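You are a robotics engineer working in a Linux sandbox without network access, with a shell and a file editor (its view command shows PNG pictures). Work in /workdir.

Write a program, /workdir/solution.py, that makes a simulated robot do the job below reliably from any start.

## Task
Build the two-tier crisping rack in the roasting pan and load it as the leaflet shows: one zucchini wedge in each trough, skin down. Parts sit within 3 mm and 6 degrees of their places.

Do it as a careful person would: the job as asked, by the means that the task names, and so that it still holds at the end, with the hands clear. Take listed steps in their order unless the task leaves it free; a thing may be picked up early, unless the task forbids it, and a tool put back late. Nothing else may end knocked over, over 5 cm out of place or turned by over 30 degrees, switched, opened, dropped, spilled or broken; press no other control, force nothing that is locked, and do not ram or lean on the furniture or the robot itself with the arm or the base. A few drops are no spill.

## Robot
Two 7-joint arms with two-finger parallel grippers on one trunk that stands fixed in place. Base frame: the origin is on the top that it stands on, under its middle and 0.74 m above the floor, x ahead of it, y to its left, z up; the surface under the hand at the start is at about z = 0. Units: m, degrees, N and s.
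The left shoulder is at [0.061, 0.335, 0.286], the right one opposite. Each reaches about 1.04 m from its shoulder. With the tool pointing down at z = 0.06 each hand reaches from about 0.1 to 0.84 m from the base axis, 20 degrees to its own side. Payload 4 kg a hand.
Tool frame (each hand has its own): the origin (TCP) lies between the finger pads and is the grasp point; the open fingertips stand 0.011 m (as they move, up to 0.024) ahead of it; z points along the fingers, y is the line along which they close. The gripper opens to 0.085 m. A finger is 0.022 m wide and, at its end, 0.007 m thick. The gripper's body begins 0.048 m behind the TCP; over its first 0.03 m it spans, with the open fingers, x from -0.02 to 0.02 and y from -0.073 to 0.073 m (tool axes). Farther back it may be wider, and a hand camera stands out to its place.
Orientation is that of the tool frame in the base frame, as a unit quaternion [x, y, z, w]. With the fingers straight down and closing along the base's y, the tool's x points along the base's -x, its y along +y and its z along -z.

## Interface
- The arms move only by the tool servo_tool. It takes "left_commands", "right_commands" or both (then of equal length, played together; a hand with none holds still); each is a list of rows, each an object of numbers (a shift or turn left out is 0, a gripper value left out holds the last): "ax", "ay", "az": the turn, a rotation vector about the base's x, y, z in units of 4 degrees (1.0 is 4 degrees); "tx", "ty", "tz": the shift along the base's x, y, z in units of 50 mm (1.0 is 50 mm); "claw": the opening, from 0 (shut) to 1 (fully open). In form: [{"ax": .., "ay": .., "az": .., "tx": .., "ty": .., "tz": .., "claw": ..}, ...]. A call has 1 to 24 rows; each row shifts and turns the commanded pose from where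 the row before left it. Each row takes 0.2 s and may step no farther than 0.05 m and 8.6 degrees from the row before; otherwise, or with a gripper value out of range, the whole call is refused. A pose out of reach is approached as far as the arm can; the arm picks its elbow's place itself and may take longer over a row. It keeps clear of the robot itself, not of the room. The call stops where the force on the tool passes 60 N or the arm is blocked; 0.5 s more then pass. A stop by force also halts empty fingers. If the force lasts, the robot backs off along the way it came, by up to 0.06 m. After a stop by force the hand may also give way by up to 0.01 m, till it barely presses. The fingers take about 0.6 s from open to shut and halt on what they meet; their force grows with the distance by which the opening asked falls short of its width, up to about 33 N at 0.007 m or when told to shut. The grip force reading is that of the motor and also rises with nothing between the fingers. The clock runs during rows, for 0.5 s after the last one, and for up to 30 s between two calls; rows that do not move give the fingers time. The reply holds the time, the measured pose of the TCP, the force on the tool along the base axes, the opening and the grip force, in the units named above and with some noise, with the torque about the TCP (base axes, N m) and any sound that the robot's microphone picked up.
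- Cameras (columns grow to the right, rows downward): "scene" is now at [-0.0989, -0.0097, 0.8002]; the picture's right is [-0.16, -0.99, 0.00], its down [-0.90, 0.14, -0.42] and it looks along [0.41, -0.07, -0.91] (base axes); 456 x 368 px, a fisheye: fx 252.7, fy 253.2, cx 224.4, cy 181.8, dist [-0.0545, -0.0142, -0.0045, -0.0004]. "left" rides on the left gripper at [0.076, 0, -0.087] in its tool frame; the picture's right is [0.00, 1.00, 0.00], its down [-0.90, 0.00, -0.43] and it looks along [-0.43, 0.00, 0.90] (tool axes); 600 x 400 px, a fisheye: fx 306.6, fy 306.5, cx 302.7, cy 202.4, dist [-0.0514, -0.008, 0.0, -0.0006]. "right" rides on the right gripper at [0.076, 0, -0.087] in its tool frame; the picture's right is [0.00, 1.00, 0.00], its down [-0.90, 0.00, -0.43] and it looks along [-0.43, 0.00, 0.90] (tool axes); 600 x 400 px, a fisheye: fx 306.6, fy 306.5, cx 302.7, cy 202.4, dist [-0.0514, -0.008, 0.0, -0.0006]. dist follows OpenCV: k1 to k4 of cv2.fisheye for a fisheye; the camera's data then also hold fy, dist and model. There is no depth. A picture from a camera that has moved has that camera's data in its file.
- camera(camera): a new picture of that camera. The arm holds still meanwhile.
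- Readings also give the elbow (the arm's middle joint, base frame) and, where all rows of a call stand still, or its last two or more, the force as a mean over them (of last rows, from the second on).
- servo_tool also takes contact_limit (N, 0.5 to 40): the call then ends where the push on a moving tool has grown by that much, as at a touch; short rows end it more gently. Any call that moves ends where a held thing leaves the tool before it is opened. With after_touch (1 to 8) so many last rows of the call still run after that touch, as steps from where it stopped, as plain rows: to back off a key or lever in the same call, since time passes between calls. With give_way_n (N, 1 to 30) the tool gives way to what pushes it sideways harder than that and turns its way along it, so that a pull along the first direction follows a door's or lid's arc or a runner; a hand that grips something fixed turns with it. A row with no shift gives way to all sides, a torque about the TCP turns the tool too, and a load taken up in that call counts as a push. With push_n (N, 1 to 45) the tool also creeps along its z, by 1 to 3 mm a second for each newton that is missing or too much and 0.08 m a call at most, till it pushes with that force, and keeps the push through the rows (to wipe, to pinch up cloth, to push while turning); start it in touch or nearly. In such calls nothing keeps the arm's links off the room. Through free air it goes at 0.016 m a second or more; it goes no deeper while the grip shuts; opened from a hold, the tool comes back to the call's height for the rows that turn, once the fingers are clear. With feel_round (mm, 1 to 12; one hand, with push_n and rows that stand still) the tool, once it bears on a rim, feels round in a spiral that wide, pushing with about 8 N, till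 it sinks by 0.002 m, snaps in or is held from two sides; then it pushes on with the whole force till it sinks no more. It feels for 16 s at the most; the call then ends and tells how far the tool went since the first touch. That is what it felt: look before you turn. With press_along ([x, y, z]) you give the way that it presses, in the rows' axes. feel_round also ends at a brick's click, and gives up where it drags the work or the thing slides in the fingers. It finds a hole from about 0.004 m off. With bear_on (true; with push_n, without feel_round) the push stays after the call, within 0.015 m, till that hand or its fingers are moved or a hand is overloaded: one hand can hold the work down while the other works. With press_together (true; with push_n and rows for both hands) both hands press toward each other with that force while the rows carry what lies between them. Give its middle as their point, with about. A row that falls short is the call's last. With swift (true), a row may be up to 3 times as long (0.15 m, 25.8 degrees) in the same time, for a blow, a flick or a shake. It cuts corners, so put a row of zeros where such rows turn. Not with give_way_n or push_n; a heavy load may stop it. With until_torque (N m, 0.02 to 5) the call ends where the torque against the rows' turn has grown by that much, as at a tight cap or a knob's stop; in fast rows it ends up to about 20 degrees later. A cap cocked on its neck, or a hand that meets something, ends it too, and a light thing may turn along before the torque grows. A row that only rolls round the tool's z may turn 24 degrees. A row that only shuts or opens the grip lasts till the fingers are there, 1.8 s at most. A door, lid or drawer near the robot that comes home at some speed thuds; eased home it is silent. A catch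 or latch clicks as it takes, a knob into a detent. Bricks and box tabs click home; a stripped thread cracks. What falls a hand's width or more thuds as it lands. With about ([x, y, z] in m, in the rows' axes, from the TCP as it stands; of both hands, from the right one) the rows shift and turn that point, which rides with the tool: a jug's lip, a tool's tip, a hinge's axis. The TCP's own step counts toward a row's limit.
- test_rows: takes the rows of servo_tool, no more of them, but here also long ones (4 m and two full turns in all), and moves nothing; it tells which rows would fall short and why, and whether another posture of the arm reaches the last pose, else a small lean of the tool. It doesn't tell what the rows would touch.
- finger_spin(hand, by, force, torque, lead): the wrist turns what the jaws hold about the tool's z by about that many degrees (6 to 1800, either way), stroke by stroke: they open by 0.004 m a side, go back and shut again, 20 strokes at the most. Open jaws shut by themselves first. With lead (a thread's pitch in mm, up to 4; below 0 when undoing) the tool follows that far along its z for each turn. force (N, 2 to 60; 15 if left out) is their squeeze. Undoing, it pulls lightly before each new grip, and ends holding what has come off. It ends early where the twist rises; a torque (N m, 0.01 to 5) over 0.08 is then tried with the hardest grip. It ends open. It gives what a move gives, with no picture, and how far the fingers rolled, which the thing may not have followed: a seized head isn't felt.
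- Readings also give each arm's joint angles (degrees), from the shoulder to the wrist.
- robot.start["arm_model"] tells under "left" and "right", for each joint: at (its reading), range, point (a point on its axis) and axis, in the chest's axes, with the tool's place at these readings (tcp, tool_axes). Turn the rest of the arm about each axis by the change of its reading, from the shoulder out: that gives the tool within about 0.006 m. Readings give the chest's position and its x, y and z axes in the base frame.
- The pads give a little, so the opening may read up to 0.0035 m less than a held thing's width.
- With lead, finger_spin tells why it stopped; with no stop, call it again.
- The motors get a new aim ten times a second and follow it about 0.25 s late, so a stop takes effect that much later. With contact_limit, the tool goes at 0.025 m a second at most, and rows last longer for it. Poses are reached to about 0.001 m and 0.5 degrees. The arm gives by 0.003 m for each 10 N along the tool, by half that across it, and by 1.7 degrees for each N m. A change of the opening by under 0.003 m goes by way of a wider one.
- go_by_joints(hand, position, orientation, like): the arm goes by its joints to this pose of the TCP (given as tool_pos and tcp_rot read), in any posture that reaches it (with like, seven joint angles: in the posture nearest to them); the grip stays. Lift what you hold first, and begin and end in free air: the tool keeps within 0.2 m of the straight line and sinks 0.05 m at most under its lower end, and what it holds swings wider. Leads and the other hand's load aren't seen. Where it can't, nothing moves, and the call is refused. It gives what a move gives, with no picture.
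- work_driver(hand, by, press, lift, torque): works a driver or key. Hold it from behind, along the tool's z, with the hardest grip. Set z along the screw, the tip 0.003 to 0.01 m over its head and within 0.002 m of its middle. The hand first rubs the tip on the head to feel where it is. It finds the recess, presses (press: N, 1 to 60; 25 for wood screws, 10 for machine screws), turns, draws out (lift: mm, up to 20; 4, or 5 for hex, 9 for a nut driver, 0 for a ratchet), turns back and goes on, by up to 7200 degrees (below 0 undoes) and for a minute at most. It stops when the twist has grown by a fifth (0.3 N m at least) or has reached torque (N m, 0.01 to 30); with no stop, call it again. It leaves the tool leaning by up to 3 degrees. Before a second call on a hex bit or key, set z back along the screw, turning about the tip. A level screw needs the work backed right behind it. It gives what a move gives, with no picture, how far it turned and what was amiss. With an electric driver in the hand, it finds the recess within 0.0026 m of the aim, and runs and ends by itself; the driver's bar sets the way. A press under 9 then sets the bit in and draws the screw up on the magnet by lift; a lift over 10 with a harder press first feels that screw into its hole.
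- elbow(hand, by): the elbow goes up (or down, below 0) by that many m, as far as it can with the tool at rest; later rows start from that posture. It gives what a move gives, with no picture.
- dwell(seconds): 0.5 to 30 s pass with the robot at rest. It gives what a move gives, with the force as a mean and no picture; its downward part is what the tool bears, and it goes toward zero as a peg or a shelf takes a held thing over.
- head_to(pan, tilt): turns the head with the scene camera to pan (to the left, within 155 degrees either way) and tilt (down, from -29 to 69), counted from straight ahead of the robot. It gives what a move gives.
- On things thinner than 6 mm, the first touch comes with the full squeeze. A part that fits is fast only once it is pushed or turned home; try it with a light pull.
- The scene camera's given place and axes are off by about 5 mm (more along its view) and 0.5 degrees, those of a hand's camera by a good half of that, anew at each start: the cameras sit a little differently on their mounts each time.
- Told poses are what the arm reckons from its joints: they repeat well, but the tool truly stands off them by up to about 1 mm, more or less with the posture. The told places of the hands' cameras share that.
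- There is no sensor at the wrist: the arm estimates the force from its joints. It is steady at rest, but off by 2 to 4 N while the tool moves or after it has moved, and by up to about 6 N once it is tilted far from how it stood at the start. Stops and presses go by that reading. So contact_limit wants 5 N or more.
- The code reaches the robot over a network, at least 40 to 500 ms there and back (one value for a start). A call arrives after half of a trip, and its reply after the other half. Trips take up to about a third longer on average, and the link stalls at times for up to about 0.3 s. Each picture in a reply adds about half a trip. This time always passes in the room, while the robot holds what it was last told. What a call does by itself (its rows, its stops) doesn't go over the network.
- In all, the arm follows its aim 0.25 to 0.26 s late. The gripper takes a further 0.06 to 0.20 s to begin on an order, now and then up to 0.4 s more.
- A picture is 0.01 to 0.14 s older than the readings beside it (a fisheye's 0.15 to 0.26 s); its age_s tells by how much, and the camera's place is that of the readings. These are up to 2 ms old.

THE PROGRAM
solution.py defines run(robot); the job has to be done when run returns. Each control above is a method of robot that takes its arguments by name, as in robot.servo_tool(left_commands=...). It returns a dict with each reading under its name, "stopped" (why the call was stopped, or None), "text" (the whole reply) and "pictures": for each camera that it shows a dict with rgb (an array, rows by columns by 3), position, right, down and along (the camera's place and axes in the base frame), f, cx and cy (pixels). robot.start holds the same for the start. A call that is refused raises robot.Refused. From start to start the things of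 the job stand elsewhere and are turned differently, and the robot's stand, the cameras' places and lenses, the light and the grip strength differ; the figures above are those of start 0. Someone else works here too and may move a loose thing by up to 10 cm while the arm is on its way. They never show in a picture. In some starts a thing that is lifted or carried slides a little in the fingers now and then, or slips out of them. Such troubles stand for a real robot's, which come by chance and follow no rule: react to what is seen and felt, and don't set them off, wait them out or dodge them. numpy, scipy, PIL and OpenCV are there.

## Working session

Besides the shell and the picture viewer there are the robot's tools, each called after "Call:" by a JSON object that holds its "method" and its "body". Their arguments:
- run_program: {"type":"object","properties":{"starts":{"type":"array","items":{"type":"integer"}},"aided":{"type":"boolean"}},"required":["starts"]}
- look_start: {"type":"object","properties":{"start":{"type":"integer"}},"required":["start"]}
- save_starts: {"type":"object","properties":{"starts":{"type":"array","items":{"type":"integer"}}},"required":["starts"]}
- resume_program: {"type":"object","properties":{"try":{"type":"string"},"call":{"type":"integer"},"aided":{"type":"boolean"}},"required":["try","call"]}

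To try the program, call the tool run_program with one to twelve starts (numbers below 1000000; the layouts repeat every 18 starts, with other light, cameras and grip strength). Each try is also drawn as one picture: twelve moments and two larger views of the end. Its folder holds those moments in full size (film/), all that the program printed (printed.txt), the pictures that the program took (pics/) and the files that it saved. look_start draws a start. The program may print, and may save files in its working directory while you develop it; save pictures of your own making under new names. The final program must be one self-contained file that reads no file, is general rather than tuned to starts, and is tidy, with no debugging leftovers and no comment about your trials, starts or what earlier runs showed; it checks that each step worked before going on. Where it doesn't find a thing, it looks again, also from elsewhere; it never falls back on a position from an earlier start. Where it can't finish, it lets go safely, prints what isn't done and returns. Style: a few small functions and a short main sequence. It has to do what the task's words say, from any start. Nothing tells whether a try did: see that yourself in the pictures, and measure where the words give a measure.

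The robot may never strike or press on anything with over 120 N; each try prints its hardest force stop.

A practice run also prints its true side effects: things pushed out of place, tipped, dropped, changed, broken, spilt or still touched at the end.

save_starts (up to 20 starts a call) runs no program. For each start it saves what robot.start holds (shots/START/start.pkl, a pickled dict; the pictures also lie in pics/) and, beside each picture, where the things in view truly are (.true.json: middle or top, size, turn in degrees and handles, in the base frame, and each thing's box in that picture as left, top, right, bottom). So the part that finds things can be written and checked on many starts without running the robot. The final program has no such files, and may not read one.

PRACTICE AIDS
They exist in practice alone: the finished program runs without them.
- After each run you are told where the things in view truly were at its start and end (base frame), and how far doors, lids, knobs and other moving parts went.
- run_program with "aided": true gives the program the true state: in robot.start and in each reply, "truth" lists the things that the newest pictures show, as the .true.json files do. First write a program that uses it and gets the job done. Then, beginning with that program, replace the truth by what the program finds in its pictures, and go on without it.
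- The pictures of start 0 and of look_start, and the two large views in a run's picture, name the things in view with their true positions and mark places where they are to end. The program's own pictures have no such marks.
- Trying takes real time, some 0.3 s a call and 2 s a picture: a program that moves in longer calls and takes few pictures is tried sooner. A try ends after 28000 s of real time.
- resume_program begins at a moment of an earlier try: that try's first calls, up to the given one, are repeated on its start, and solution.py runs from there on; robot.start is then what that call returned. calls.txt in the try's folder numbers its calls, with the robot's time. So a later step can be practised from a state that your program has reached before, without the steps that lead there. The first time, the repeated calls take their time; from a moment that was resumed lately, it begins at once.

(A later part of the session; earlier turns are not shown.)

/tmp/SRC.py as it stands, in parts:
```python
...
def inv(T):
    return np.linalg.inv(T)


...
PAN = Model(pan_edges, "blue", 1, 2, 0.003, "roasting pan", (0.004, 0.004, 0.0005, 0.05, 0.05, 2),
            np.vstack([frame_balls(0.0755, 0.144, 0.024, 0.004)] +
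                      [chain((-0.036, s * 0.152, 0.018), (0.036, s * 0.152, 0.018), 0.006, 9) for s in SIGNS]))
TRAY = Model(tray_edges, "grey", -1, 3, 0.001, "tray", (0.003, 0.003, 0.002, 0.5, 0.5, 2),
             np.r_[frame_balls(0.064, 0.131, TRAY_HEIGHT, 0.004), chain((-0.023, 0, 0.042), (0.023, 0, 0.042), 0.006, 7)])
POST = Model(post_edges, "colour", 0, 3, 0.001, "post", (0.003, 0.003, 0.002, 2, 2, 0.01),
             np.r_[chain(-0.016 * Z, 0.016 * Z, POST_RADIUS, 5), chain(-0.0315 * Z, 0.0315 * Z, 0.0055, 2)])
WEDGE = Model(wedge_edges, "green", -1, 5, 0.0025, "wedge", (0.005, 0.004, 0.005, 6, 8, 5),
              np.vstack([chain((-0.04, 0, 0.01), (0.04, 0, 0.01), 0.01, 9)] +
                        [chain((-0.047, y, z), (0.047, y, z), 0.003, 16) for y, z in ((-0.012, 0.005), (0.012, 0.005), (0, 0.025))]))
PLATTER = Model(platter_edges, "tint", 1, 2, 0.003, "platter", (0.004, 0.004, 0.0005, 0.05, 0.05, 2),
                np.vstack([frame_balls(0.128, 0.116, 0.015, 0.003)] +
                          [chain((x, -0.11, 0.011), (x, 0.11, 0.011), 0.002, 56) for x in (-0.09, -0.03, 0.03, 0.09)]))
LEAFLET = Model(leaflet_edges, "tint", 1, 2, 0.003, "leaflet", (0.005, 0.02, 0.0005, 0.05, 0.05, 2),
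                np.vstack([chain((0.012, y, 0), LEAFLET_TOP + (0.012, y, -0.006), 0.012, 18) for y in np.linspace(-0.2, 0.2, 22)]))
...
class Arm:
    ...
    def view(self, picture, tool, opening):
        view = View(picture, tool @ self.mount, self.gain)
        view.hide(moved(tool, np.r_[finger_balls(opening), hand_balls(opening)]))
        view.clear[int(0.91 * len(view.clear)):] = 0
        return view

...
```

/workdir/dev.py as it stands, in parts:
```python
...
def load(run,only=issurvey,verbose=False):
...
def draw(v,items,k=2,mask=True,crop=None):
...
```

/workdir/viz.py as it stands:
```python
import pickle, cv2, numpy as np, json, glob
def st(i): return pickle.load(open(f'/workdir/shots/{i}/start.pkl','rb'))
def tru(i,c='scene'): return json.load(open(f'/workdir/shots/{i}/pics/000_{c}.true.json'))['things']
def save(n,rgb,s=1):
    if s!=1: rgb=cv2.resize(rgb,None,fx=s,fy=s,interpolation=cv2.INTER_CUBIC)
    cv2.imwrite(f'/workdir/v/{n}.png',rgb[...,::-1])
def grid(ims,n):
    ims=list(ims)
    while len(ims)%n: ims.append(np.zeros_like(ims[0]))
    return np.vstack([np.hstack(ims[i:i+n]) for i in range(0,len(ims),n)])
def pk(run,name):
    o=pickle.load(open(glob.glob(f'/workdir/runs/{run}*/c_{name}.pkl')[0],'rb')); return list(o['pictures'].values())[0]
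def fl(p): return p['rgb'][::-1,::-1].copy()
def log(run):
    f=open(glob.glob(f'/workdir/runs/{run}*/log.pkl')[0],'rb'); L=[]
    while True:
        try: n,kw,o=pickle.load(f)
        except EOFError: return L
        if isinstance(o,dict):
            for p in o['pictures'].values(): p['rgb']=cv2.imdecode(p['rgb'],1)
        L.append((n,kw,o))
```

```bash
cd /workdir; cat runs/009_start4/notes.txt | cut -c1-150
```

```text
 60   109 found ro0.63 pl0.51 le0.82 tr0.74 tr0.70 we0.93 we0.92 we0.92 we0.87 we0.83 we0.82 we0.82 we0.81 po0.87 po0.85 po0.84 po0.78
 60   109 PICK tray right cost 0.1 [0.418, -0.051, 0.011] yaw 0 lean 0 off 0 -> lower tray [0.0, 0.0]
 64   125   fit tray  1 0.85 OK [-0.2, 0.1, 0.9] [-0.0, 0.1, 0.2] err [-0.1, -0.6, 0.1] tilt 0/0
 65   128   grip 0.022 -> 0.0216 0.0
 68   130   fit tray  2 0.81 OK [0.2, 0.2, -0.0] [0.2, 0.1, -0.0] err [0.1, -0.4, 0.1] tilt 0/0
 71   137   lower gap 0.9  xy [0.5, -0.2] [-0.7, 0.6, 2.1]
 72   138   grip 0.000 -> 0.0120 27.0
 76   146   fit tray held 1 0.58 OK [0.3, -0.1, -0.0] [-0.2, 0.1, 0.2] err [0.6, 0.1, 0.6] tilt 0/0
 76   146   fit roasting pan  1 0.97 OK [0.3, 2.2, -0.1] [0.0, 0.0, 0.3] err [0.1, -0.5, -1.1] tilt 0/0
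 79   150   fit tray held 1 0.72 OK [-0.1, -0.1, -0.0] [0.0, -0.1, -0.0] err [0.3, 0.4, -0.3] tilt 0/0
 79   150   fit roasting pan  2 0.76 OK [0.2, -0.1, -0.0] [-0.0, 0.0, -0.0] err [0.2, -0.6, -1.2] tilt 0/0
 82   156   lower gap 4.4 touch xy [-0.0, -0.1] [-1.4, 0.9, 0.5]
 83   157   grip 0.018 -> 0.0184 0.0
 87   163   fit roasting pan  1 0.67 OK [-0.0, 0.1, 0.1] [0.0, 0.0, 0.0] err [0.2, -0.6, -1.0] tilt 0/0
 87   163   fit tray  1 0.92 OK [-0.1, -0.5, 0.9] [-0.1, 0.1, 0.1] err [0.2, -1.0, -0.1] tilt 0/0
 87   163 SEATED lower tray misfit 0.35 [-0.1, -0.5, 0.9]
 87   163 PICK wedge left cost 0.8 [0.359, 0.514, 0.013] yaw -15 lean 7 off 20 -> wedge [0.0, -0.084]
 93   175   fit platter  1 0.75 OK [1.7, 1.9, 0.1] [0.0, 0.0, -0.1] 
 93   175   fit wedge  1 0.93 OK [1.5, 1.3, -0.9] [0.2, -1.9, 0.1] err [0.7, -1.7, -1.4] tilt 5/0
 97   181   fit wedge  2 0.87 OK [-0.1, -0.4, 1.2] [-2.7, -0.6, 0.1] err [0.5, -1.5, -0.2] tilt 3/0
100   188   lower gap -0.8  xy [0.6, -0.2] [-0.3, -1.0, 0.5]
101   189   grip 0.027 -> 0.0304 12.2
105   198   fit wedge held 1 0.92 OK [-3.7, 0.2, -2.7] [-0.0, 2.3, -0.0] err [-2.7, -0.6, -2.5] tilt 2/2
105   198   fit tray  1 0.89 OK [-0.9, 0.8, -0.3] [0.1, -0.2, -0.0] err [-0.8, -0.2, -0.4] tilt 0/0
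108   201   fit wedge held 1 0.96 OK [-0.4, 0.0, -0.2] [-0.0, 0.5, 0.0] err [-2.0, 0.0, -2.5] tilt 0/1
108   201   fit tray  2 0.78 OK [0.1, -0.1, 0.2] [-0.0, -0.2, -0.1] err [-0.8, -0.3, -0.2] tilt 0/0
111   207   lower gap 5.0 touch xy [-0.2, -0.1] [1.3, -0.8, -1.4]
113   210   grip 0.033 -> 0.0332 0.0
117   215   fit tray  1 0.87 OK [0.3, -0.1, -0.2] [-0.0, -0.0, 0.0] err [-0.6, -0.3, -0.4] tilt 0/0
117   215   fit wedge  1 0.81 OK [1.4, 0.1, -0.1] [1.3, -0.1, 1.0] err [-0.7, 1.5, -0.4] tilt 1/8
117   215 SEATED wedge misfit 0.47 [1.4, 0.1, -0.1]
117   215 PICK wedge left cost 1.3 [0.465, 0.389, -0.001] yaw -106 lean 7 off 10 -> wedge [0.0, 0.036]
122   228   fit wedge  1 0.93 OK [-0.9, 0.7, -0.4] [-0.4, 1.0, 0.3] err [-1.1, -1.9, -1.8] tilt 2/0
126   234   fit wedge  2 0.90 OK [0.7, -0.3, 0.1] [-1.0, -0.9, 0.1] err [-0.9, -1.5, -1.7] tilt 1/0
129   240   lower gap -0.3  xy [-0.3, 0.0] [-0.1, -1.0, -1.3]
130   242   grip 0.027 -> 0.0304 12.2
135   254   fit wedge held 1 0.90 OK [-2.2, 0.7, -3.7] [-0.1, 1.9, 0.0] err [-1.7, -0.5, -2.6] tilt 2/1
135   254   fit tray  1 0.92 OK [0.4, -0.0, 0.4] [-0.1, 0.0, -0.0] err [-0.2, -0.3, -0.0] tilt 0/0
138   258   fit wedge held 1 0.81 OK [0.1, 0.0, 0.0] [0.0, -0.1, -0.1] err [-1.8, -0.3, -2.9] tilt 1/1
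138   258   fit tray  2 0.76 OK [-0.1, -0.2, 0.0] [0.1, 0.1, 0.0] err [-0.3, -0.5, -0.0] tilt 0/0
141   264   lower gap 4.1 touch xy [0.1, 0.0] [-2.3, -1.3, -0.1]
143   266   grip 0.033 -> 0.0332 0.0
147   272   fit tray  1 0.78 OK [-0.1, -1.9, -0.4] [0.1, 0.0, -0.0] err [-0.3, -0.5, -0.4] tilt 0/0
147   272   fit wedge  1 0.62 OK [2.1, 0.7, -0.1] [-1.2, -0.1, -0.0] err [-0.5, -0.4, -0.5] tilt 1/0
147   272 SEATED wedge misfit 0.73 [2.1, 0.7, -0.1]
147   272 PICK wedge left cost 1.8 [0.447, 0.68, 0.014] yaw 27 lean 7 off 10 -> wedge [0.0, -0.036]
152   283   fit platter  1 0.55 OK [1.9, 2.8, 0.1] [-0.0, -0.0, -0.1] 
152   283   fit wedge  1 0.91 OK [2.4, 1.0, -0.3] [-0.9, -1.5, -0.1] err [0.8, -1.1, -1.7] tilt 20/18
156   288   fit wedge  2 0.86 OK [-0.4, 0.3, 1.2] [-0.3, -0.7, 0.1] err [0.6, -1.2, -0.4] tilt 19/18
159   295   lower gap -0.1  xy [0.0, 0.8] [1.5, -0.7, 0.2]
160   297   grip 0.027 -> 0.0304 11.0
165   308   fit wedge held 1 0.91 OK [-2.3, 0.2, -1.8] [-0.1, 2.0, -0.1] err [-1.3, -0.2, -2.2] tilt 2/2
165   308   fit tray  1 0.94 OK [-0.0, 0.6, 0.0] [0.1, -0.0, 0.1] err [-0.4, 0.1, -0.4] tilt 0/0
168   311   fit wedge held 1 0.96 OK [-0.5, -0.0, -0.5] [-0.0, 0.5, -0.0] err [-2.4, -0.2, -2.7] tilt 0/1
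168   311   fit tray  2 0.87 OK [-0.1, -0.0, 0.1] [-0.0, -0.0, -0.0] err [-0.5, 0.1, -0.3] tilt 0/0
171   317   lower gap 4.1 touch xy [0.1, -0.4] [-0.8, -0.7, 0.6]
173   320   grip 0.033 -> 0.0336 0.2
177   325   fit tray  1 0.86 OK [0.0, 5.5, -0.1] [0.1, -0.0, 0.2] err [-0.5, -0.4, -0.4] tilt 0/0
177   325   fit wedge  1 0.87 OK [2.1, -1.5, -0.1] [3.0, -0.1, -0.1] err [-1.0, -0.6, -0.5] tilt 3/2
177   325 SEATED wedge misfit 0.87 [2.1, -1.5, -0.1]
177   325 PICK wedge left cost 1.8 [0.237, 0.479, 0.014] yaw -12 lean 7 off 20 -> wedge [0.0, 0.084]
182   335   fit platter  1 0.73 OK [-2.7, -1.6, 0.1] [0.0, -0.0, 0.3] 
182   335   fit wedge  1 0.94 OK [-2.0, -2.3, -6.8] [1.9, -0.6, 0.8] err [-3.0, -0.6, -7.3] tilt 2/0
182   335   fit wedge  1 0.96 OK [0.9, 2.2, -0.0] [-0.2, 0.1, -0.0] err [2.3, -0.9, -0.7] tilt 7/6
186   341   fit wedge  2 0.79 OK [-0.0, -0.5, 1.8] [-2.7, -2.0, -0.2] err [1.9, -0.5, 1.1] tilt 9/6
189   347   lower gap -0.2  xy [0.2, 0.6] [-1.3, -1.8, -2.0]
190   349   grip 0.027 -> 0.0304 11.2
194   357   fit wedge held 1 0.86 OK [-3.1, 0.5, -2.0] [-0.2, 1.9, 0.0] err [-1.2, -0.9, -2.0] tilt 1/2
194   357   fit tray  1 0.87 OK [1.1, -0.2, 0.2] [-0.1, -0.0, -0.0] err [0.5, -0.6, -0.1] tilt 0/0
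197   360   fit wedge held 1 0.88 OK [-0.0, 0.1, 0.1] [-0.0, 0.3, 0.0] err [-1.4, -1.0, -2.3] tilt 0/0
197   360   fit tray  2 0.66 OK [-0.1, -0.2, -0.0] [0.0, -0.0, 0.0] err [0.4, -0.8, -0.2] tilt 0/0
200   366   lower gap 6.0 touch xy [0.5, -0.3] [-0.3, 0.4, -0.3]
202   368   grip 0.033 -> 0.0336 0.1
206   374   fit tray  1 0.74 OK [-0.0, -0.1, 0.1] [-0.0, 0.0, 0.1] err [0.4, -0.9, -0.0] tilt 0/0
206   374   fit wedge  1 0.93 OK [2.3, -0.5, -0.1] [-8.5, -0.2, -0.5] err [-0.2, -0.2, -0.1] tilt 8/7
206   374 SEATED wedge misfit 1.42 [2.3, -0.5, -0.1]
206   374 PICK post right cost 0.1 [0.181, 0.192, 0.037] yaw 90 lean 0 off 0 -> post [-0.048, -0.12]
212   387   fit post  1 0.79 OK [0.7, 0.8, -0.2] [-0.0, 0.3, 0.0] err [0.3, -0.6, -0.5] tilt 0/0
213   389   grip 0.028 -> 0.0284 0.0
216   392   fit post  2 0.68 OK [-0.3, 0.0, -0.0] [0.0, 0.0, -0.0] err [-0.1, -0.6, -0.6] tilt 0/0
219   399   lower gap -0.4  xy [0.5, -0.0] [-1.2, -0.1, 1.1]
220   401   grip 0.000 -> 0.0184 26.7
224   406   fit post held 1 0.79 OK [1.0, 0.0, -1.3] [0.1, -2.8, -0.0] err [-0.1, 0.6, -1.7] tilt 3/1
224   406   fit tray  1 0.90 OK [-0.9, 0.3, -0.1] [-0.0, 0.0, 0.3] err [-0.5, -0.6, -0.2] tilt 0/0
227   410   fit post held 1 0.77 OK [0.2, -0.1, 1.9] [0.2, 3.5, -0.0] err [-0.1, 0.6, 0.4] tilt 3/3
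227   410   fit tray  2 0.75 OK [0.0, 0.2, 0.4] [-0.1, -0.0, -0.0] err [-0.5, -0.4, 0.2] tilt 0/0
230   416   lower gap 3.8 touch xy [0.2, 0.3] [-1.4, -0.3, 1.9]
231   418   grip 0.027 -> 0.0276 0.1
235   423   fit tray  1 0.73 OK [0.1, -0.1, 0.0] [0.0, -0.0, 0.2] err [-0.4, 0.5, 0.3] tilt 0/0
235   423   fit post  1 0.74 OK [0.4, 0.5, -0.1] [0.0, -0.2, -0.0] err [0.2, 0.1, -0.2] tilt 1/0
235   423 SEATED post misfit 0.22 [0.4, 0.5, -0.1]
235   423 PICK post right cost 0.1 [0.122, 0.08, 0.036] yaw 60 lean 0 off 0 -> post [0.048, -0.12]
240   432   fit post  1 0.80 OK [0.5, 0.9, -0.4] [-0.3, -0.1, -0.0] err [0.8, -0.5, -1.0] tilt 1/0
240   432   fit post  1 0.78 OK [0.7, 0.4, -1.2] [-0.4, 0.1, 0.1] err [0.3, -1.0, -2.5] tilt 1/0
241   435   grip 0.028 -> 0.0276 0.0
244   438   fit post  2 0.77 OK [-0.3, 0.5, 0.7] [0.8, 0.3, 0.0] err [-0.1, -0.5, -1.9] tilt 1/0
247   445   lower gap 0.6  xy [-0.3, 0.0] [-0.4, 1.3, 1.8]
248   447   grip 0.000 -> 0.0188 26.9
252   455   fit post held 1 0.74 OK [1.0, 0.2, 0.3] [-0.5, -0.0, -0.0] err [0.8, 0.4, -0.2] tilt 1/0
252   455   fit tray  1 0.88 OK [0.9, -0.5, -0.9] [0.0, -0.1, -0.4] err [0.5, -0.0, -0.6] tilt 0/0
255   459   fit post held 1 0.76 OK [-0.1, 0.1, -0.1] [-0.0, 0.2, 0.0] err [0.6, 0.1, -0.4] tilt 0/1
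255   459   fit tray  2 0.77 OK [-0.2, 0.1, -0.1] [-0.1, -0.0, 0.1] err [0.3, 0.2, -0.7] tilt 0/0
258   465   lower gap 3.4 touch xy [0.5, -0.1] [-1.0, -0.4, 3.8]
259   467   grip 0.027 -> 0.0276 0.0
263   472   fit tray  1 0.76 OK [-0.1, -0.1, -0.0] [-0.0, 0.0, -0.1] err [0.2, 0.1, -0.8] tilt 0/0
263   472   fit post  1 0.78 OK [-0.5, 0.2, 0.1] [0.3, 0.5, 0.0] err [0.2, -0.1, -0.2] tilt 0/0
263   472 SEATED post misfit 0.17 [-0.5, 0.2, 0.1]
263   472 PICK post left cost 0.4 [0.403, 0.228, 0.037] yaw 0 lean 15 off -4 -> post [0.048, 0.12]
269   486   fit post  1 0.91 OK [0.6, 0.7, -0.0] [-0.5, -0.1, -0.0] err [-0.0, 0.2, -0.2] tilt 1/0
270   488   grip 0.028 -> 0.0280 0.0
273   491   fit post  2 0.80 OK [0.2, -0.1, 0.8] [-0.5, -0.0, -0.0] err [0.2, 0.1, 0.6] tilt 0/0
276   498   lower gap -0.4  xy [0.3, 0.0] [0.8, -1.1, -1.0]
277   500   grip 0.000 -> 0.0188 26.8
281   507   fit post held 1 0.84 OK [-1.0, 0.0, -0.5] [0.1, -0.2, -0.0] err [-0.7, -0.5, -0.6] tilt 1/0
281   507   fit tray  1 0.73 OK [0.1, 0.2, 0.8] [0.1, 0.0, 0.1] err [0.3, 0.3, 0.0] tilt 0/0
284   510   fit post held 1 0.82 OK [-0.0, -0.0, 0.0] [0.1, -0.1, -0.0] err [-0.8, -1.1, -0.3] tilt 0/0
284   510   fit tray  2 0.60 OK [0.2, -0.1, 0.4] [0.1, -0.1, -0.1] err [0.5, 0.2, 0.4] tilt 0/0
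287   517   lower gap 2.2 touch xy [1.1, -0.1] [0.5, -0.9, 0.0]
288   518   grip 0.027 -> 0.0276 0.0
292   524   fit tray  1 0.74 OK [0.6, 0.3, -0.4] [0.0, 0.1, -0.2] err [0.2, -0.5, 0.1] tilt 0/0
292   524   fit post  1 0.84 OK [0.0, 0.4, -0.3] [-0.1, 0.3, 0.0] err [-0.2, -0.6, 0.2] tilt 0/0
292   524 SEATED post misfit 0.17 [0.0, 0.4, -0.3]
292   524 PICK post right cost 0.7 [0.105, -0.024, 0.036] yaw 30 lean 15 off -4 -> post [-0.048, 0.12]
298   538   fit post  1 0.83 OK [-1.6, -0.3, 0.1] [-0.0, -0.3, 0.0] err [-0.8, -0.8, -0.9] tilt 1/0
299   540   grip 0.028 -> 0.0284 0.0
302   544   fit post  2 0.77 OK [-0.2, 0.0, -1.0] [0.5, 0.2, 0.0] err [-1.0, -0.8, -1.9] tilt 0/0
305   551   lower gap -0.4  xy [-0.1, 0.2] [-1.6, 1.8, 2.5]
306   552   grip 0.000 -> 0.0188 27.1
311   565   fit post held 1 0.69 OK [1.2, 0.1, -0.2] [-0.2, 0.2, 0.0] err [-0.2, -0.1, -0.3] tilt 0/0
311   565   fit tray  1 0.87 OK [-0.0, 0.4, -0.3] [-0.0, 0.0, 0.0] err [0.2, -0.1, -0.2] tilt 0/0
314   568   fit post held 1 0.84 OK [0.4, 0.2, 0.1] [0.1, -0.1, -0.0] err [0.5, -0.4, -0.3] tilt 0/1
314   568   fit tray  2 0.81 OK [0.1, 0.1, -0.2] [0.0, 0.1, 0.0] err [0.3, -0.0, -0.5] tilt 0/0
317   575   lower gap 3.5 touch xy [-0.0, -0.1] [0.8, 0.1, 2.8]
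318   576   grip 0.027 -> 0.0276 0.1
322   582   fit tray  1 0.74 OK [-0.2, -0.1, -0.1] [-0.0, -0.0, 0.0] err [0.1, -0.1, -0.6] tilt 0/0
322   582   fit post  1 0.91 OK [-0.1, 0.4, 0.3] [0.1, 0.5, -0.0] err [-0.4, -0.3, -0.3] tilt 0/0
322   582 SEATED post misfit 0.19 [-0.1, 0.4, 0.3]
322   582 PICK tray right cost 0.2 [0.28, -0.051, 0.012] yaw 0 lean 0 off 0 -> upper tray [0.0, 0.0]
327   592   fit tray  1 0.81 OK [-0.1, 0.4, 0.2] [0.0, -0.0, 0.0] err [0.1, -0.5, -0.1] tilt 0/0
328   594   grip 0.022 -> 0.0216 0.1
331   598   fit tray  2 0.75 OK [0.1, 0.2, 0.0] [0.2, -0.0, 0.0] err [0.1, -0.4, -0.1] tilt 0/0
334   604   lower gap -0.4  xy [0.9, -0.4] [-0.3, 0.7, 2.1]
335   606   grip 0.000 -> 0.0120 26.3
339   615   fit tray held 1 0.55 OK [0.3, -0.2, 0.1] [-0.3, 0.2, 0.2] err [0.4, 0.4, 0.2] tilt 0/0
339   615   fit tray  1 0.91 OK [-0.9, -3.5, 8.2] [-0.1, 0.0, 0.0] err [-0.8, -3.6, 7.7] tilt 0/0
342   618   fit tray held 1 0.56 OK [-0.1, -0.1, 0.0] [0.0, -0.1, 0.1] err [0.8, 0.1, 0.6] tilt 1/1
342   618   fit tray  2 0.87 OK [-7.5, -0.0, 0.1] [-0.0, -0.0, -0.1] err [-8.3, -3.7, 7.7] tilt 0/0
345   624   lower gap 9.5 touch xy [0.6, 0.0] [-0.4, 0.6, 0.9]
349   628   fit tray held 1 0.60 OK [-0.0, -0.1, 0.0] [-0.3, 0.3, -0.0] err [0.4, 0.3, 0.6] tilt 0/0
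349   628   fit tray  2 0.71 OK [-2.4, -0.0, 9.1] [0.0, -0.0, 0.5] err [-10.8, -3.7, 16.8] tilt 0/0
352   634   lower gap 0.9  xy [-0.2, -0.5] [-1.8, 0.2, 1.4]
353   636   grip 0.018 -> 0.0184 0.1
357   641   fit tray  1 0.56 OK [10.8, -1.9, -0.5] [-0.0, 0.1, -0.4] err [0.1, -5.4, 16.4] tilt 0/0
357   641   fit tray  1 0.53 OK [-10.4, 1.0, -0.8] [0.0, -0.1, 0.3] err [1.4, -0.5, 1.6] tilt 0/0
357   641 SEATED upper tray misfit 3.49 [-10.4, 1.0, -0.8]
357   641 PICK wedge left cost 0.9 [0.351, 0.734, 0.01] yaw 68 lean 0 off 0 -> wedge [0.0, -0.084]
363   655   fit platter  1 0.87 OK [-0.3, 5.0, 0.2] [-0.0, 0.0, -0.2] 
363   655   fit wedge  1 0.91 OK [4.3, 1.4, 0.1] [-1.4, -0.7, 0.0] err [-0.0, 0.4, 0.2] tilt 19/20
367   661   fit wedge  2 0.85 OK [-0.7, -0.7, -0.8] [-1.2, 0.1, -0.2] err [-0.2, -0.4, -0.6] tilt 18/20
370   668   lower gap 0.3  xy [-0.6, -0.7] [0.4, -1.5, -1.5]
371   670   grip 0.027 -> 0.0304 10.5
376   680   fit wedge held 1 0.83 OK [-1.3, -0.1, -1.2] [0.1, 0.9, -0.0] err [-0.2, 0.1, -1.8] tilt 0/1
376   680   fit tray  1 0.65 OK [-1.6, 1.0, -1.7] [-0.0, -0.0, -0.2] err [-0.2, 0.4, -0.1] tilt 0/0
379   684   fit wedge held 1 0.87 OK [-0.6, 0.1, -1.2] [0.0, 1.1, 0.1] err [-0.6, -0.3, -3.0] tilt 1/1
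379   684   fit tray  2 0.68 OK [0.1, 0.1, -0.1] [-0.1, 0.0, 0.0] err [-0.1, 0.5, -0.2] tilt 0/0
382   690   lower gap 7.4 touch xy [0.9, 0.1] [-0.9, -0.6, -2.4]
384   692   grip 0.033 -> 0.0332 0.0
388   698   fit tray  1 0.65 OK [0.2, -0.1, -0.2] [-0.0, -0.1, 0.1] err [0.1, 0.5, -0.4] tilt 0/0
388   698   fit wedge  1 0.88 OK [2.0, 0.0, -0.0] [0.7, -0.0, -0.3] err [0.4, 1.3, -0.2] tilt 1/6
388   698 SEATED wedge misfit 0.68 [2.0, 0.0, -0.0]
388   698 PICK wedge left cost 2.0 [0.154, 0.562, 0.008] yaw 15 lean 14 off 11 -> wedge [0.0, 0.036]
393   708   fit platter  1 0.86 OK [-0.1, -4.1, 0.1] [-0.0, 0.0, 0.1] 
393   708   fit wedge  1 0.95 OK [0.5, 2.7, 0.8] [-2.6, -0.9, -0.3] err [0.3, -1.1, -6.5] tilt 3/0
393   708   fit wedge  1 0.96 OK [2.5, 1.6, -0.5] [-0.4, -1.1, 0.1] err [1.7, -0.7, -1.2] tilt 11/10
397   714   fit wedge  2 0.88 OK [-0.1, -0.2, 1.6] [-0.5, -0.1, -0.0] err [1.3, -0.8, 0.3] tilt 12/10
400   721   lower gap -0.3  xy [0.3, 0.5] [-0.3, -1.8, -0.5]
401   722   grip 0.027 -> 0.0304 12.2
405   732   fit wedge held 1 0.94 OK [-3.3, 0.4, -2.5] [-0.0, 2.1, 0.2] err [-2.4, -0.1, -2.6] tilt 2/1
405   732   fit tray  1 0.56 OK [-0.5, -0.3, -0.1] [0.2, 0.1, -0.1] err [-0.3, 0.0, -0.5] tilt 0/0
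408   735   fit wedge held 1 0.96 OK [-0.2, 0.1, -0.3] [0.0, 0.1, 0.1] err [-2.0, 0.1, -2.7] tilt 0/1
408   735   fit tray  2 0.54 OK [-0.0, -0.0, -0.1] [0.0, 0.0, -0.0] err [-0.3, -0.0, -0.6] tilt 0/0
411   741   lower gap 4.7 touch xy [-0.0, -0.1] [-0.9, -1.0, 0.5]
413   744   grip 0.033 -> 0.0332 0.1
417   749   fit tray  1 0.60 OK [0.5, -0.4, 0.1] [-0.0, -0.1, -0.1] err [0.2, -0.4, -0.5] tilt 0/0
417   749   fit wedge  1 0.83 OK [2.0, 0.5, -0.1] [0.2, -0.2, -0.1] err [-0.2, 0.1, -0.4] tilt 1/0
417   749 SEATED wedge misfit 0.69 [2.0, 0.5, -0.1]
417   749 PICK wedge left cost 2.3 [0.231, 0.719, -0.001] yaw 165 lean 7 off 40 -> wedge [0.0, -0.036]
422   759   fit platter  1 0.99 OK [-4.3, 1.1, 0.1] [-0.0, 0.0, -0.0] 
422   759   fit wedge  1 0.93 OK [-1.9, 0.8, -0.9] [0.5, 1.4, -0.1] err [-1.1, -1.6, -2.5] tilt 2/0
426   765   fit wedge  2 0.92 OK [-0.1, 0.1, 2.1] [-2.3, 1.6, 0.2] err [-0.6, -1.1, -0.4] tilt 2/0
429   772   lower gap -0.5  xy [0.2, -0.8] [-1.4, -0.7, -0.7]
430   773   grip 0.027 -> 0.0304 10.2
432   777 STOP servo_tool stopped in row 4 (left hand): the held thing left the tool; the commanded pose is now the measured one
432   777 TROUBLE the left hand did not get there: stopped in row 4 (left hand): the held thing left the tool; the commanded pose is now the measured 
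432   777 END
```

View /workdir/runs/009_start4/film.png

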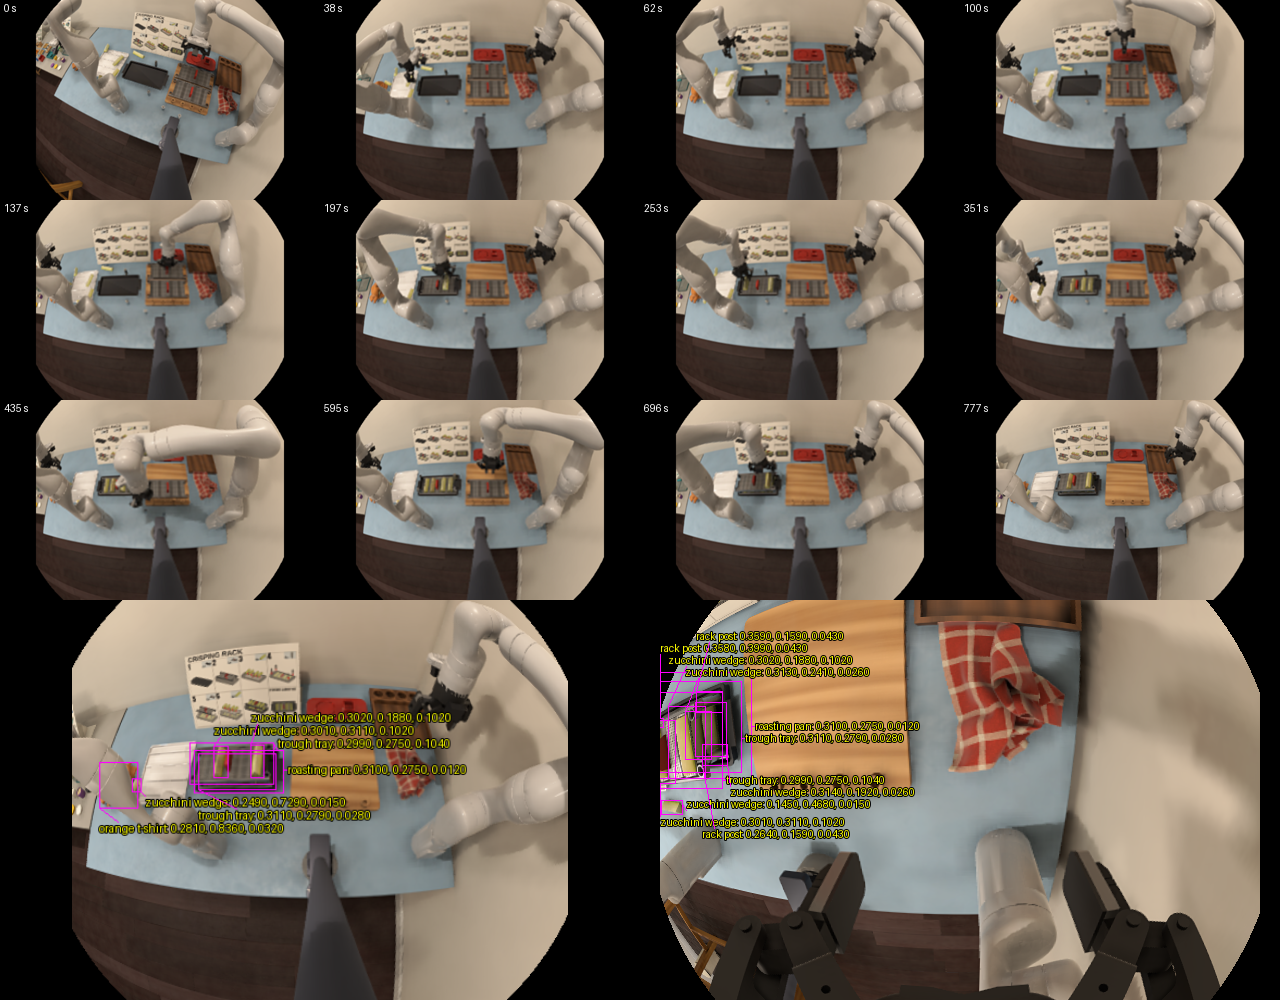

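```bash
cd /workdir; for s in 0 1; do grep -v "fit tray\|fit platter\|grip 0.033\|fit roast" runs/009_start$s/notes.txt | cut -c1-130 | tail -n +8; done
cat >> dev.py <<'E'
def fits(run):
    f=open(glob.glob(f'/workdir/runs/{run}*/fits.pkl')[0],'rb'); L=[]
    while True:
        try: L.append(pickle.load(f))
        except EOFError: return L
_LOG={}
def getlog(run):
    if run not in _LOG: _LOG.clear(); _LOG[run]=log(run)
    return _LOG[run]
def mkview(run,rec):
    n,cam,gain,tool,w=rec; o=getlog(run)[n][2]; hand,p=list(o['pictures'].items())[0]
    a=Arm.__new__(Arm); a.mount,a.gain=inv(tool)@cam,gain; v=a.view(p,tool,w); v.truth=o.get('truth',[]); v.tool=tool; v.hand=hand; v.n=n; v.w=w; return v
MODELS={m.name:m for m in (PAN,TRAY,POST,WEDGE,PLATTER,LEAFLET)}
E
cat > t19.py <<'E'
from dev import *
r='009_start4'; F=fits(r); ims=[]
for n in (87,105,108,117,206,339):
    fs=[f for f in F if f['n']==n]; v=mkview(r,fs[0]['views'][-1])
    ims.append(draw(v,[(MODELS[f['name']],f['after']) for f in fs],1.5))
save('a',grid(ims,2))
E
python3 t19.py
```

```text
 81   125 SEATED lower tray misfit 0.46 [0.6, 1.1, 0.7]
 81   125 PICK wedge left cost 0.5 [0.44, 0.089, 0.012] yaw 56 lean 0 off 10 -> wedge [0.0, -0.036]
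 87   143   fit wedge  1 0.96 OK [-1.3, 1.2, 1.9] [-1.2, 1.7, -0.0] err [-0.4, -0.1, -2.0] tilt 1/0
 91   148   fit wedge  2 0.93 OK [0.4, -0.7, 1.0] [-2.5, -0.6, -0.2] err [-0.2, 0.1, -1.1] tilt 2/0
 94   153   lower gap -0.2  xy [0.2, 0.4] [-1.4, -1.2, 0.7]
 95   154   grip 0.027 -> 0.0304 8.5
 99   160   fit wedge held 1 0.80 OK [-1.7, 0.3, -2.5] [-0.1, 1.1, -0.1] err [-1.1, 0.2, -3.8] tilt 1/2
102   163   fit wedge held 1 0.85 OK [0.8, -0.0, 0.8] [-0.0, -0.4, -0.1] err [-0.5, 0.3, -2.3] tilt 1/3
105   168   lower gap 6.1 touch xy [0.3, 0.1] [-2.2, 0.1, 1.3]
111   174   fit wedge  1 0.73 OK [0.8, -0.3, -0.1] [-0.1, -0.1, -0.1] err [0.0, 0.0, -0.2] tilt 0/0
111   174 SEATED wedge misfit 0.28 [0.8, -0.3, -0.1]
111   174 PICK wedge right cost 0.5 [0.24, 0.192, 0.013] yaw 15 lean 0 off 20 -> wedge [0.0, 0.084]
117   192   fit wedge  1 0.96 OK [-3.3, 0.4, -2.2] [0.8, -0.1, 0.2] err [-1.3, 1.1, -1.8] tilt 4/3
117   192   fit wedge  1 0.97 OK [-0.9, 0.6, 0.1] [-1.2, 1.5, 1.5] err [-1.1, 1.3, -1.4] tilt 3/0
117   192   fit wedge  1 0.94 OK [-1.4, 0.7, 0.9] [-0.4, -0.4, 0.3] err [-0.2, 1.2, -1.0] tilt 1/1
121   196   fit wedge  2 0.94 OK [-0.3, -0.3, -0.2] [-1.3, 0.3, -0.0] err [-0.5, 1.2, -1.2] tilt 0/1
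124   202   lower gap -0.7  xy [0.6, 0.5] [0.7, -0.2, 2.3]
125   203   grip 0.027 -> 0.0304 9.6
129   210   fit wedge held 1 0.91 OK [-2.3, 0.4, -2.3] [-0.1, 1.6, -0.1] err [-1.8, 0.7, -3.3] tilt 2/2
132   212   fit wedge held 1 0.96 OK [0.1, 0.0, 0.1] [0.0, 0.2, -0.0] err [-1.8, 0.9, -2.7] tilt 0/2
135   217   lower gap 7.2 touch xy [0.6, 0.3] [0.0, -0.2, 0.7]
141   223   fit wedge  1 0.91 OK [2.6, 0.3, -0.1] [-8.8, -0.1, -0.9] err [-0.5, 2.0, -0.3] tilt 9/6
141   223 SEATED wedge misfit 1.47 [2.6, 0.3, -0.1]
141   223 PICK wedge left cost 1.1 [0.444, -0.049, -0.0] yaw -121 lean 0 off 0 -> wedge [0.0, 0.036]
147   239   fit wedge  1 0.88 OK [-0.5, -3.6, -5.9] [-0.3, 0.4, -0.2] err [1.2, -0.1, -6.8] tilt 2/0
151   243   fit wedge  2 0.88 OK [-1.3, 0.4, 4.7] [-1.2, 0.6, -0.0] err [0.2, -0.8, -2.1] tilt 1/0
154   249   lower gap 0.1  xy [-1.2, 0.3] [-2.0, -1.0, 1.8]
155   250   grip 0.027 -> 0.0304 8.9
160   264   fit wedge held 1 0.92 OK [-0.5, -1.0, -3.0] [0.2, 1.6, -0.3] err [0.2, -0.7, -2.3] tilt 1/1
163   266   fit wedge held 1 0.91 OK [0.1, -0.2, 0.5] [0.0, -0.3, -0.0] err [-0.3, -0.6, -2.1] tilt 0/1
164   268 elbow off 0.08 left servo_tool [0.1259, 0.055, 0.597]
166   271   lower gap 5.3 touch xy [0.6, -0.3] [-2.7, 0.4, 1.7]
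172   277   fit wedge  1 0.75 OK [1.5, -0.5, -0.2] [1.6, -0.1, -0.3] err [0.7, -0.4, -0.7] tilt 2/0
172   277 SEATED wedge misfit 0.53 [1.5, -0.5, -0.2]
172   277 PICK wedge left cost 1.3 [0.45, 0.318, 0.001] yaw -55 lean 0 off -10 -> wedge [0.0, -0.084]
177   288   fit wedge  1 0.98 OK [-2.0, -0.4, -6.5] [0.5, 3.9, 0.2] err [1.2, -0.1, -6.5] tilt 3/0
181   292   fit wedge  2 0.00 NO [0.0, 0.0, 0.0] [0.0, 0.0, 0.0] err [-90.8, -21.1, -6.5] tilt 3/0
181   292 TROUBLE the wedge is not where it was
181   292 END
 87   131 SEATED lower tray misfit 0.37 [-0.0, 0.3, 1.1]
 87   131 PICK wedge right cost 0.3 [0.259, 0.248, 0.013] yaw 1 lean 0 off 0 -> wedge [0.0, 0.036]
 92   138   fit wedge  1 0.96 OK [0.6, 2.9, -3.7] [3.0, -0.1, -0.1] err [-0.2, 1.9, -3.4] tilt 7/4
 92   138   fit wedge  1 0.94 OK [1.0, 1.5, -0.4] [-0.5, 0.2, 0.1] err [1.1, 1.7, -1.0] tilt 1/0
 96   143   fit wedge  2 0.90 OK [-0.9, -0.8, -0.2] [-1.5, 0.6, 0.1] err [0.4, 1.3, -1.2] tilt 2/0
 99   148   lower gap 0.2  xy [-0.1, 0.5] [0.7, 0.3, 1.4]
100   149   grip 0.027 -> 0.0305 7.9
104   157   fit wedge held 1 0.82 OK [-1.2, 0.4, -1.2] [-0.1, 0.6, -0.4] err [-0.3, 0.6, -1.8] tilt 1/2
107   159   fit wedge held 1 0.87 OK [-0.2, 0.1, -0.1] [-0.0, 0.0, -0.2] err [0.2, 0.8, -2.2] tilt 0/3
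110   164   lower gap 6.5 touch xy [0.8, 0.5] [0.9, -1.3, 1.8]
116   170   fit wedge  1 0.83 OK [1.8, 0.7, -0.1] [-1.7, -0.1, -0.3] err [0.9, 1.1, 0.1] tilt 2/0
116   170 SEATED wedge misfit 0.65 [1.8, 0.7, -0.1]
116   170 PICK wedge right cost 0.6 [0.378, 0.25, 0.013] yaw 3 lean 0 off 0 -> wedge [0.0, -0.036]
121   178   fit wedge  1 0.99 OK [-0.3, -1.5, -4.8] [-4.9, 1.9, -0.3] err [-0.5, 0.7, -6.5] tilt 2/1
121   178   fit wedge  1 0.96 OK [0.9, 1.8, -0.5] [-0.2, -0.2, 0.1] err [0.8, 1.7, -1.3] tilt 2/0
125   182   fit wedge  2 0.93 OK [-0.6, -0.8, -0.5] [-2.5, 0.1, -0.1] err [0.2, 1.5, -1.9] tilt 1/0
128   188   lower gap -0.4  xy [-0.1, -0.2] [1.1, 0.4, 2.6]
129   189   grip 0.027 -> 0.0305 7.3
134   198   fit wedge held 1 0.91 OK [-0.5, -0.3, -0.4] [0.1, 0.4, -0.1] err [0.3, 1.0, -2.1] tilt 0/2
137   201   fit wedge held 1 0.91 OK [0.2, -0.0, 0.4] [0.0, -0.4, -0.0] err [-0.3, 1.1, -1.4] tilt 1/2
140   205   lower gap 7.7 touch xy [-0.2, 0.2] [0.7, -0.8, 1.6]
146   212   fit wedge  1 0.87 OK [1.0, 0.1, -0.1] [-0.6, -0.2, -0.3] err [1.6, 0.6, 0.0] tilt 1/0
146   212 SEATED wedge misfit 0.35 [1.0, 0.1, -0.1]
146   212 PICK wedge left cost 1.2 [0.488, 0.253, -0.002] yaw -97 lean 0 off 0 -> wedge [0.0, -0.084]
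152   225   fit wedge  1 0.94 OK [-0.4, -0.0, -0.8] [0.3, -1.6, 0.2] err [0.5, -0.5, -2.9] tilt 2/0
156   230   fit wedge  2 0.83 OK [0.2, 1.3, 3.4] [9.5, 2.8, -0.3] err [1.7, 0.2, 0.3] tilt 10/0
159   236   lower gap 1.5  xy [1.0, -0.6] [0.1, 1.2, 6.4]
160   237   grip 0.027 -> 0.0292 5.6
161   238 STOP servo_tool stopped in row 3 (left hand): the held thing left the tool; the commanded pose is now the measured one
161   238 TROUBLE the left hand did not get there: stopped in row 3 (left hand): the held thing left the tool; the commanded pose 
161   238 END
```

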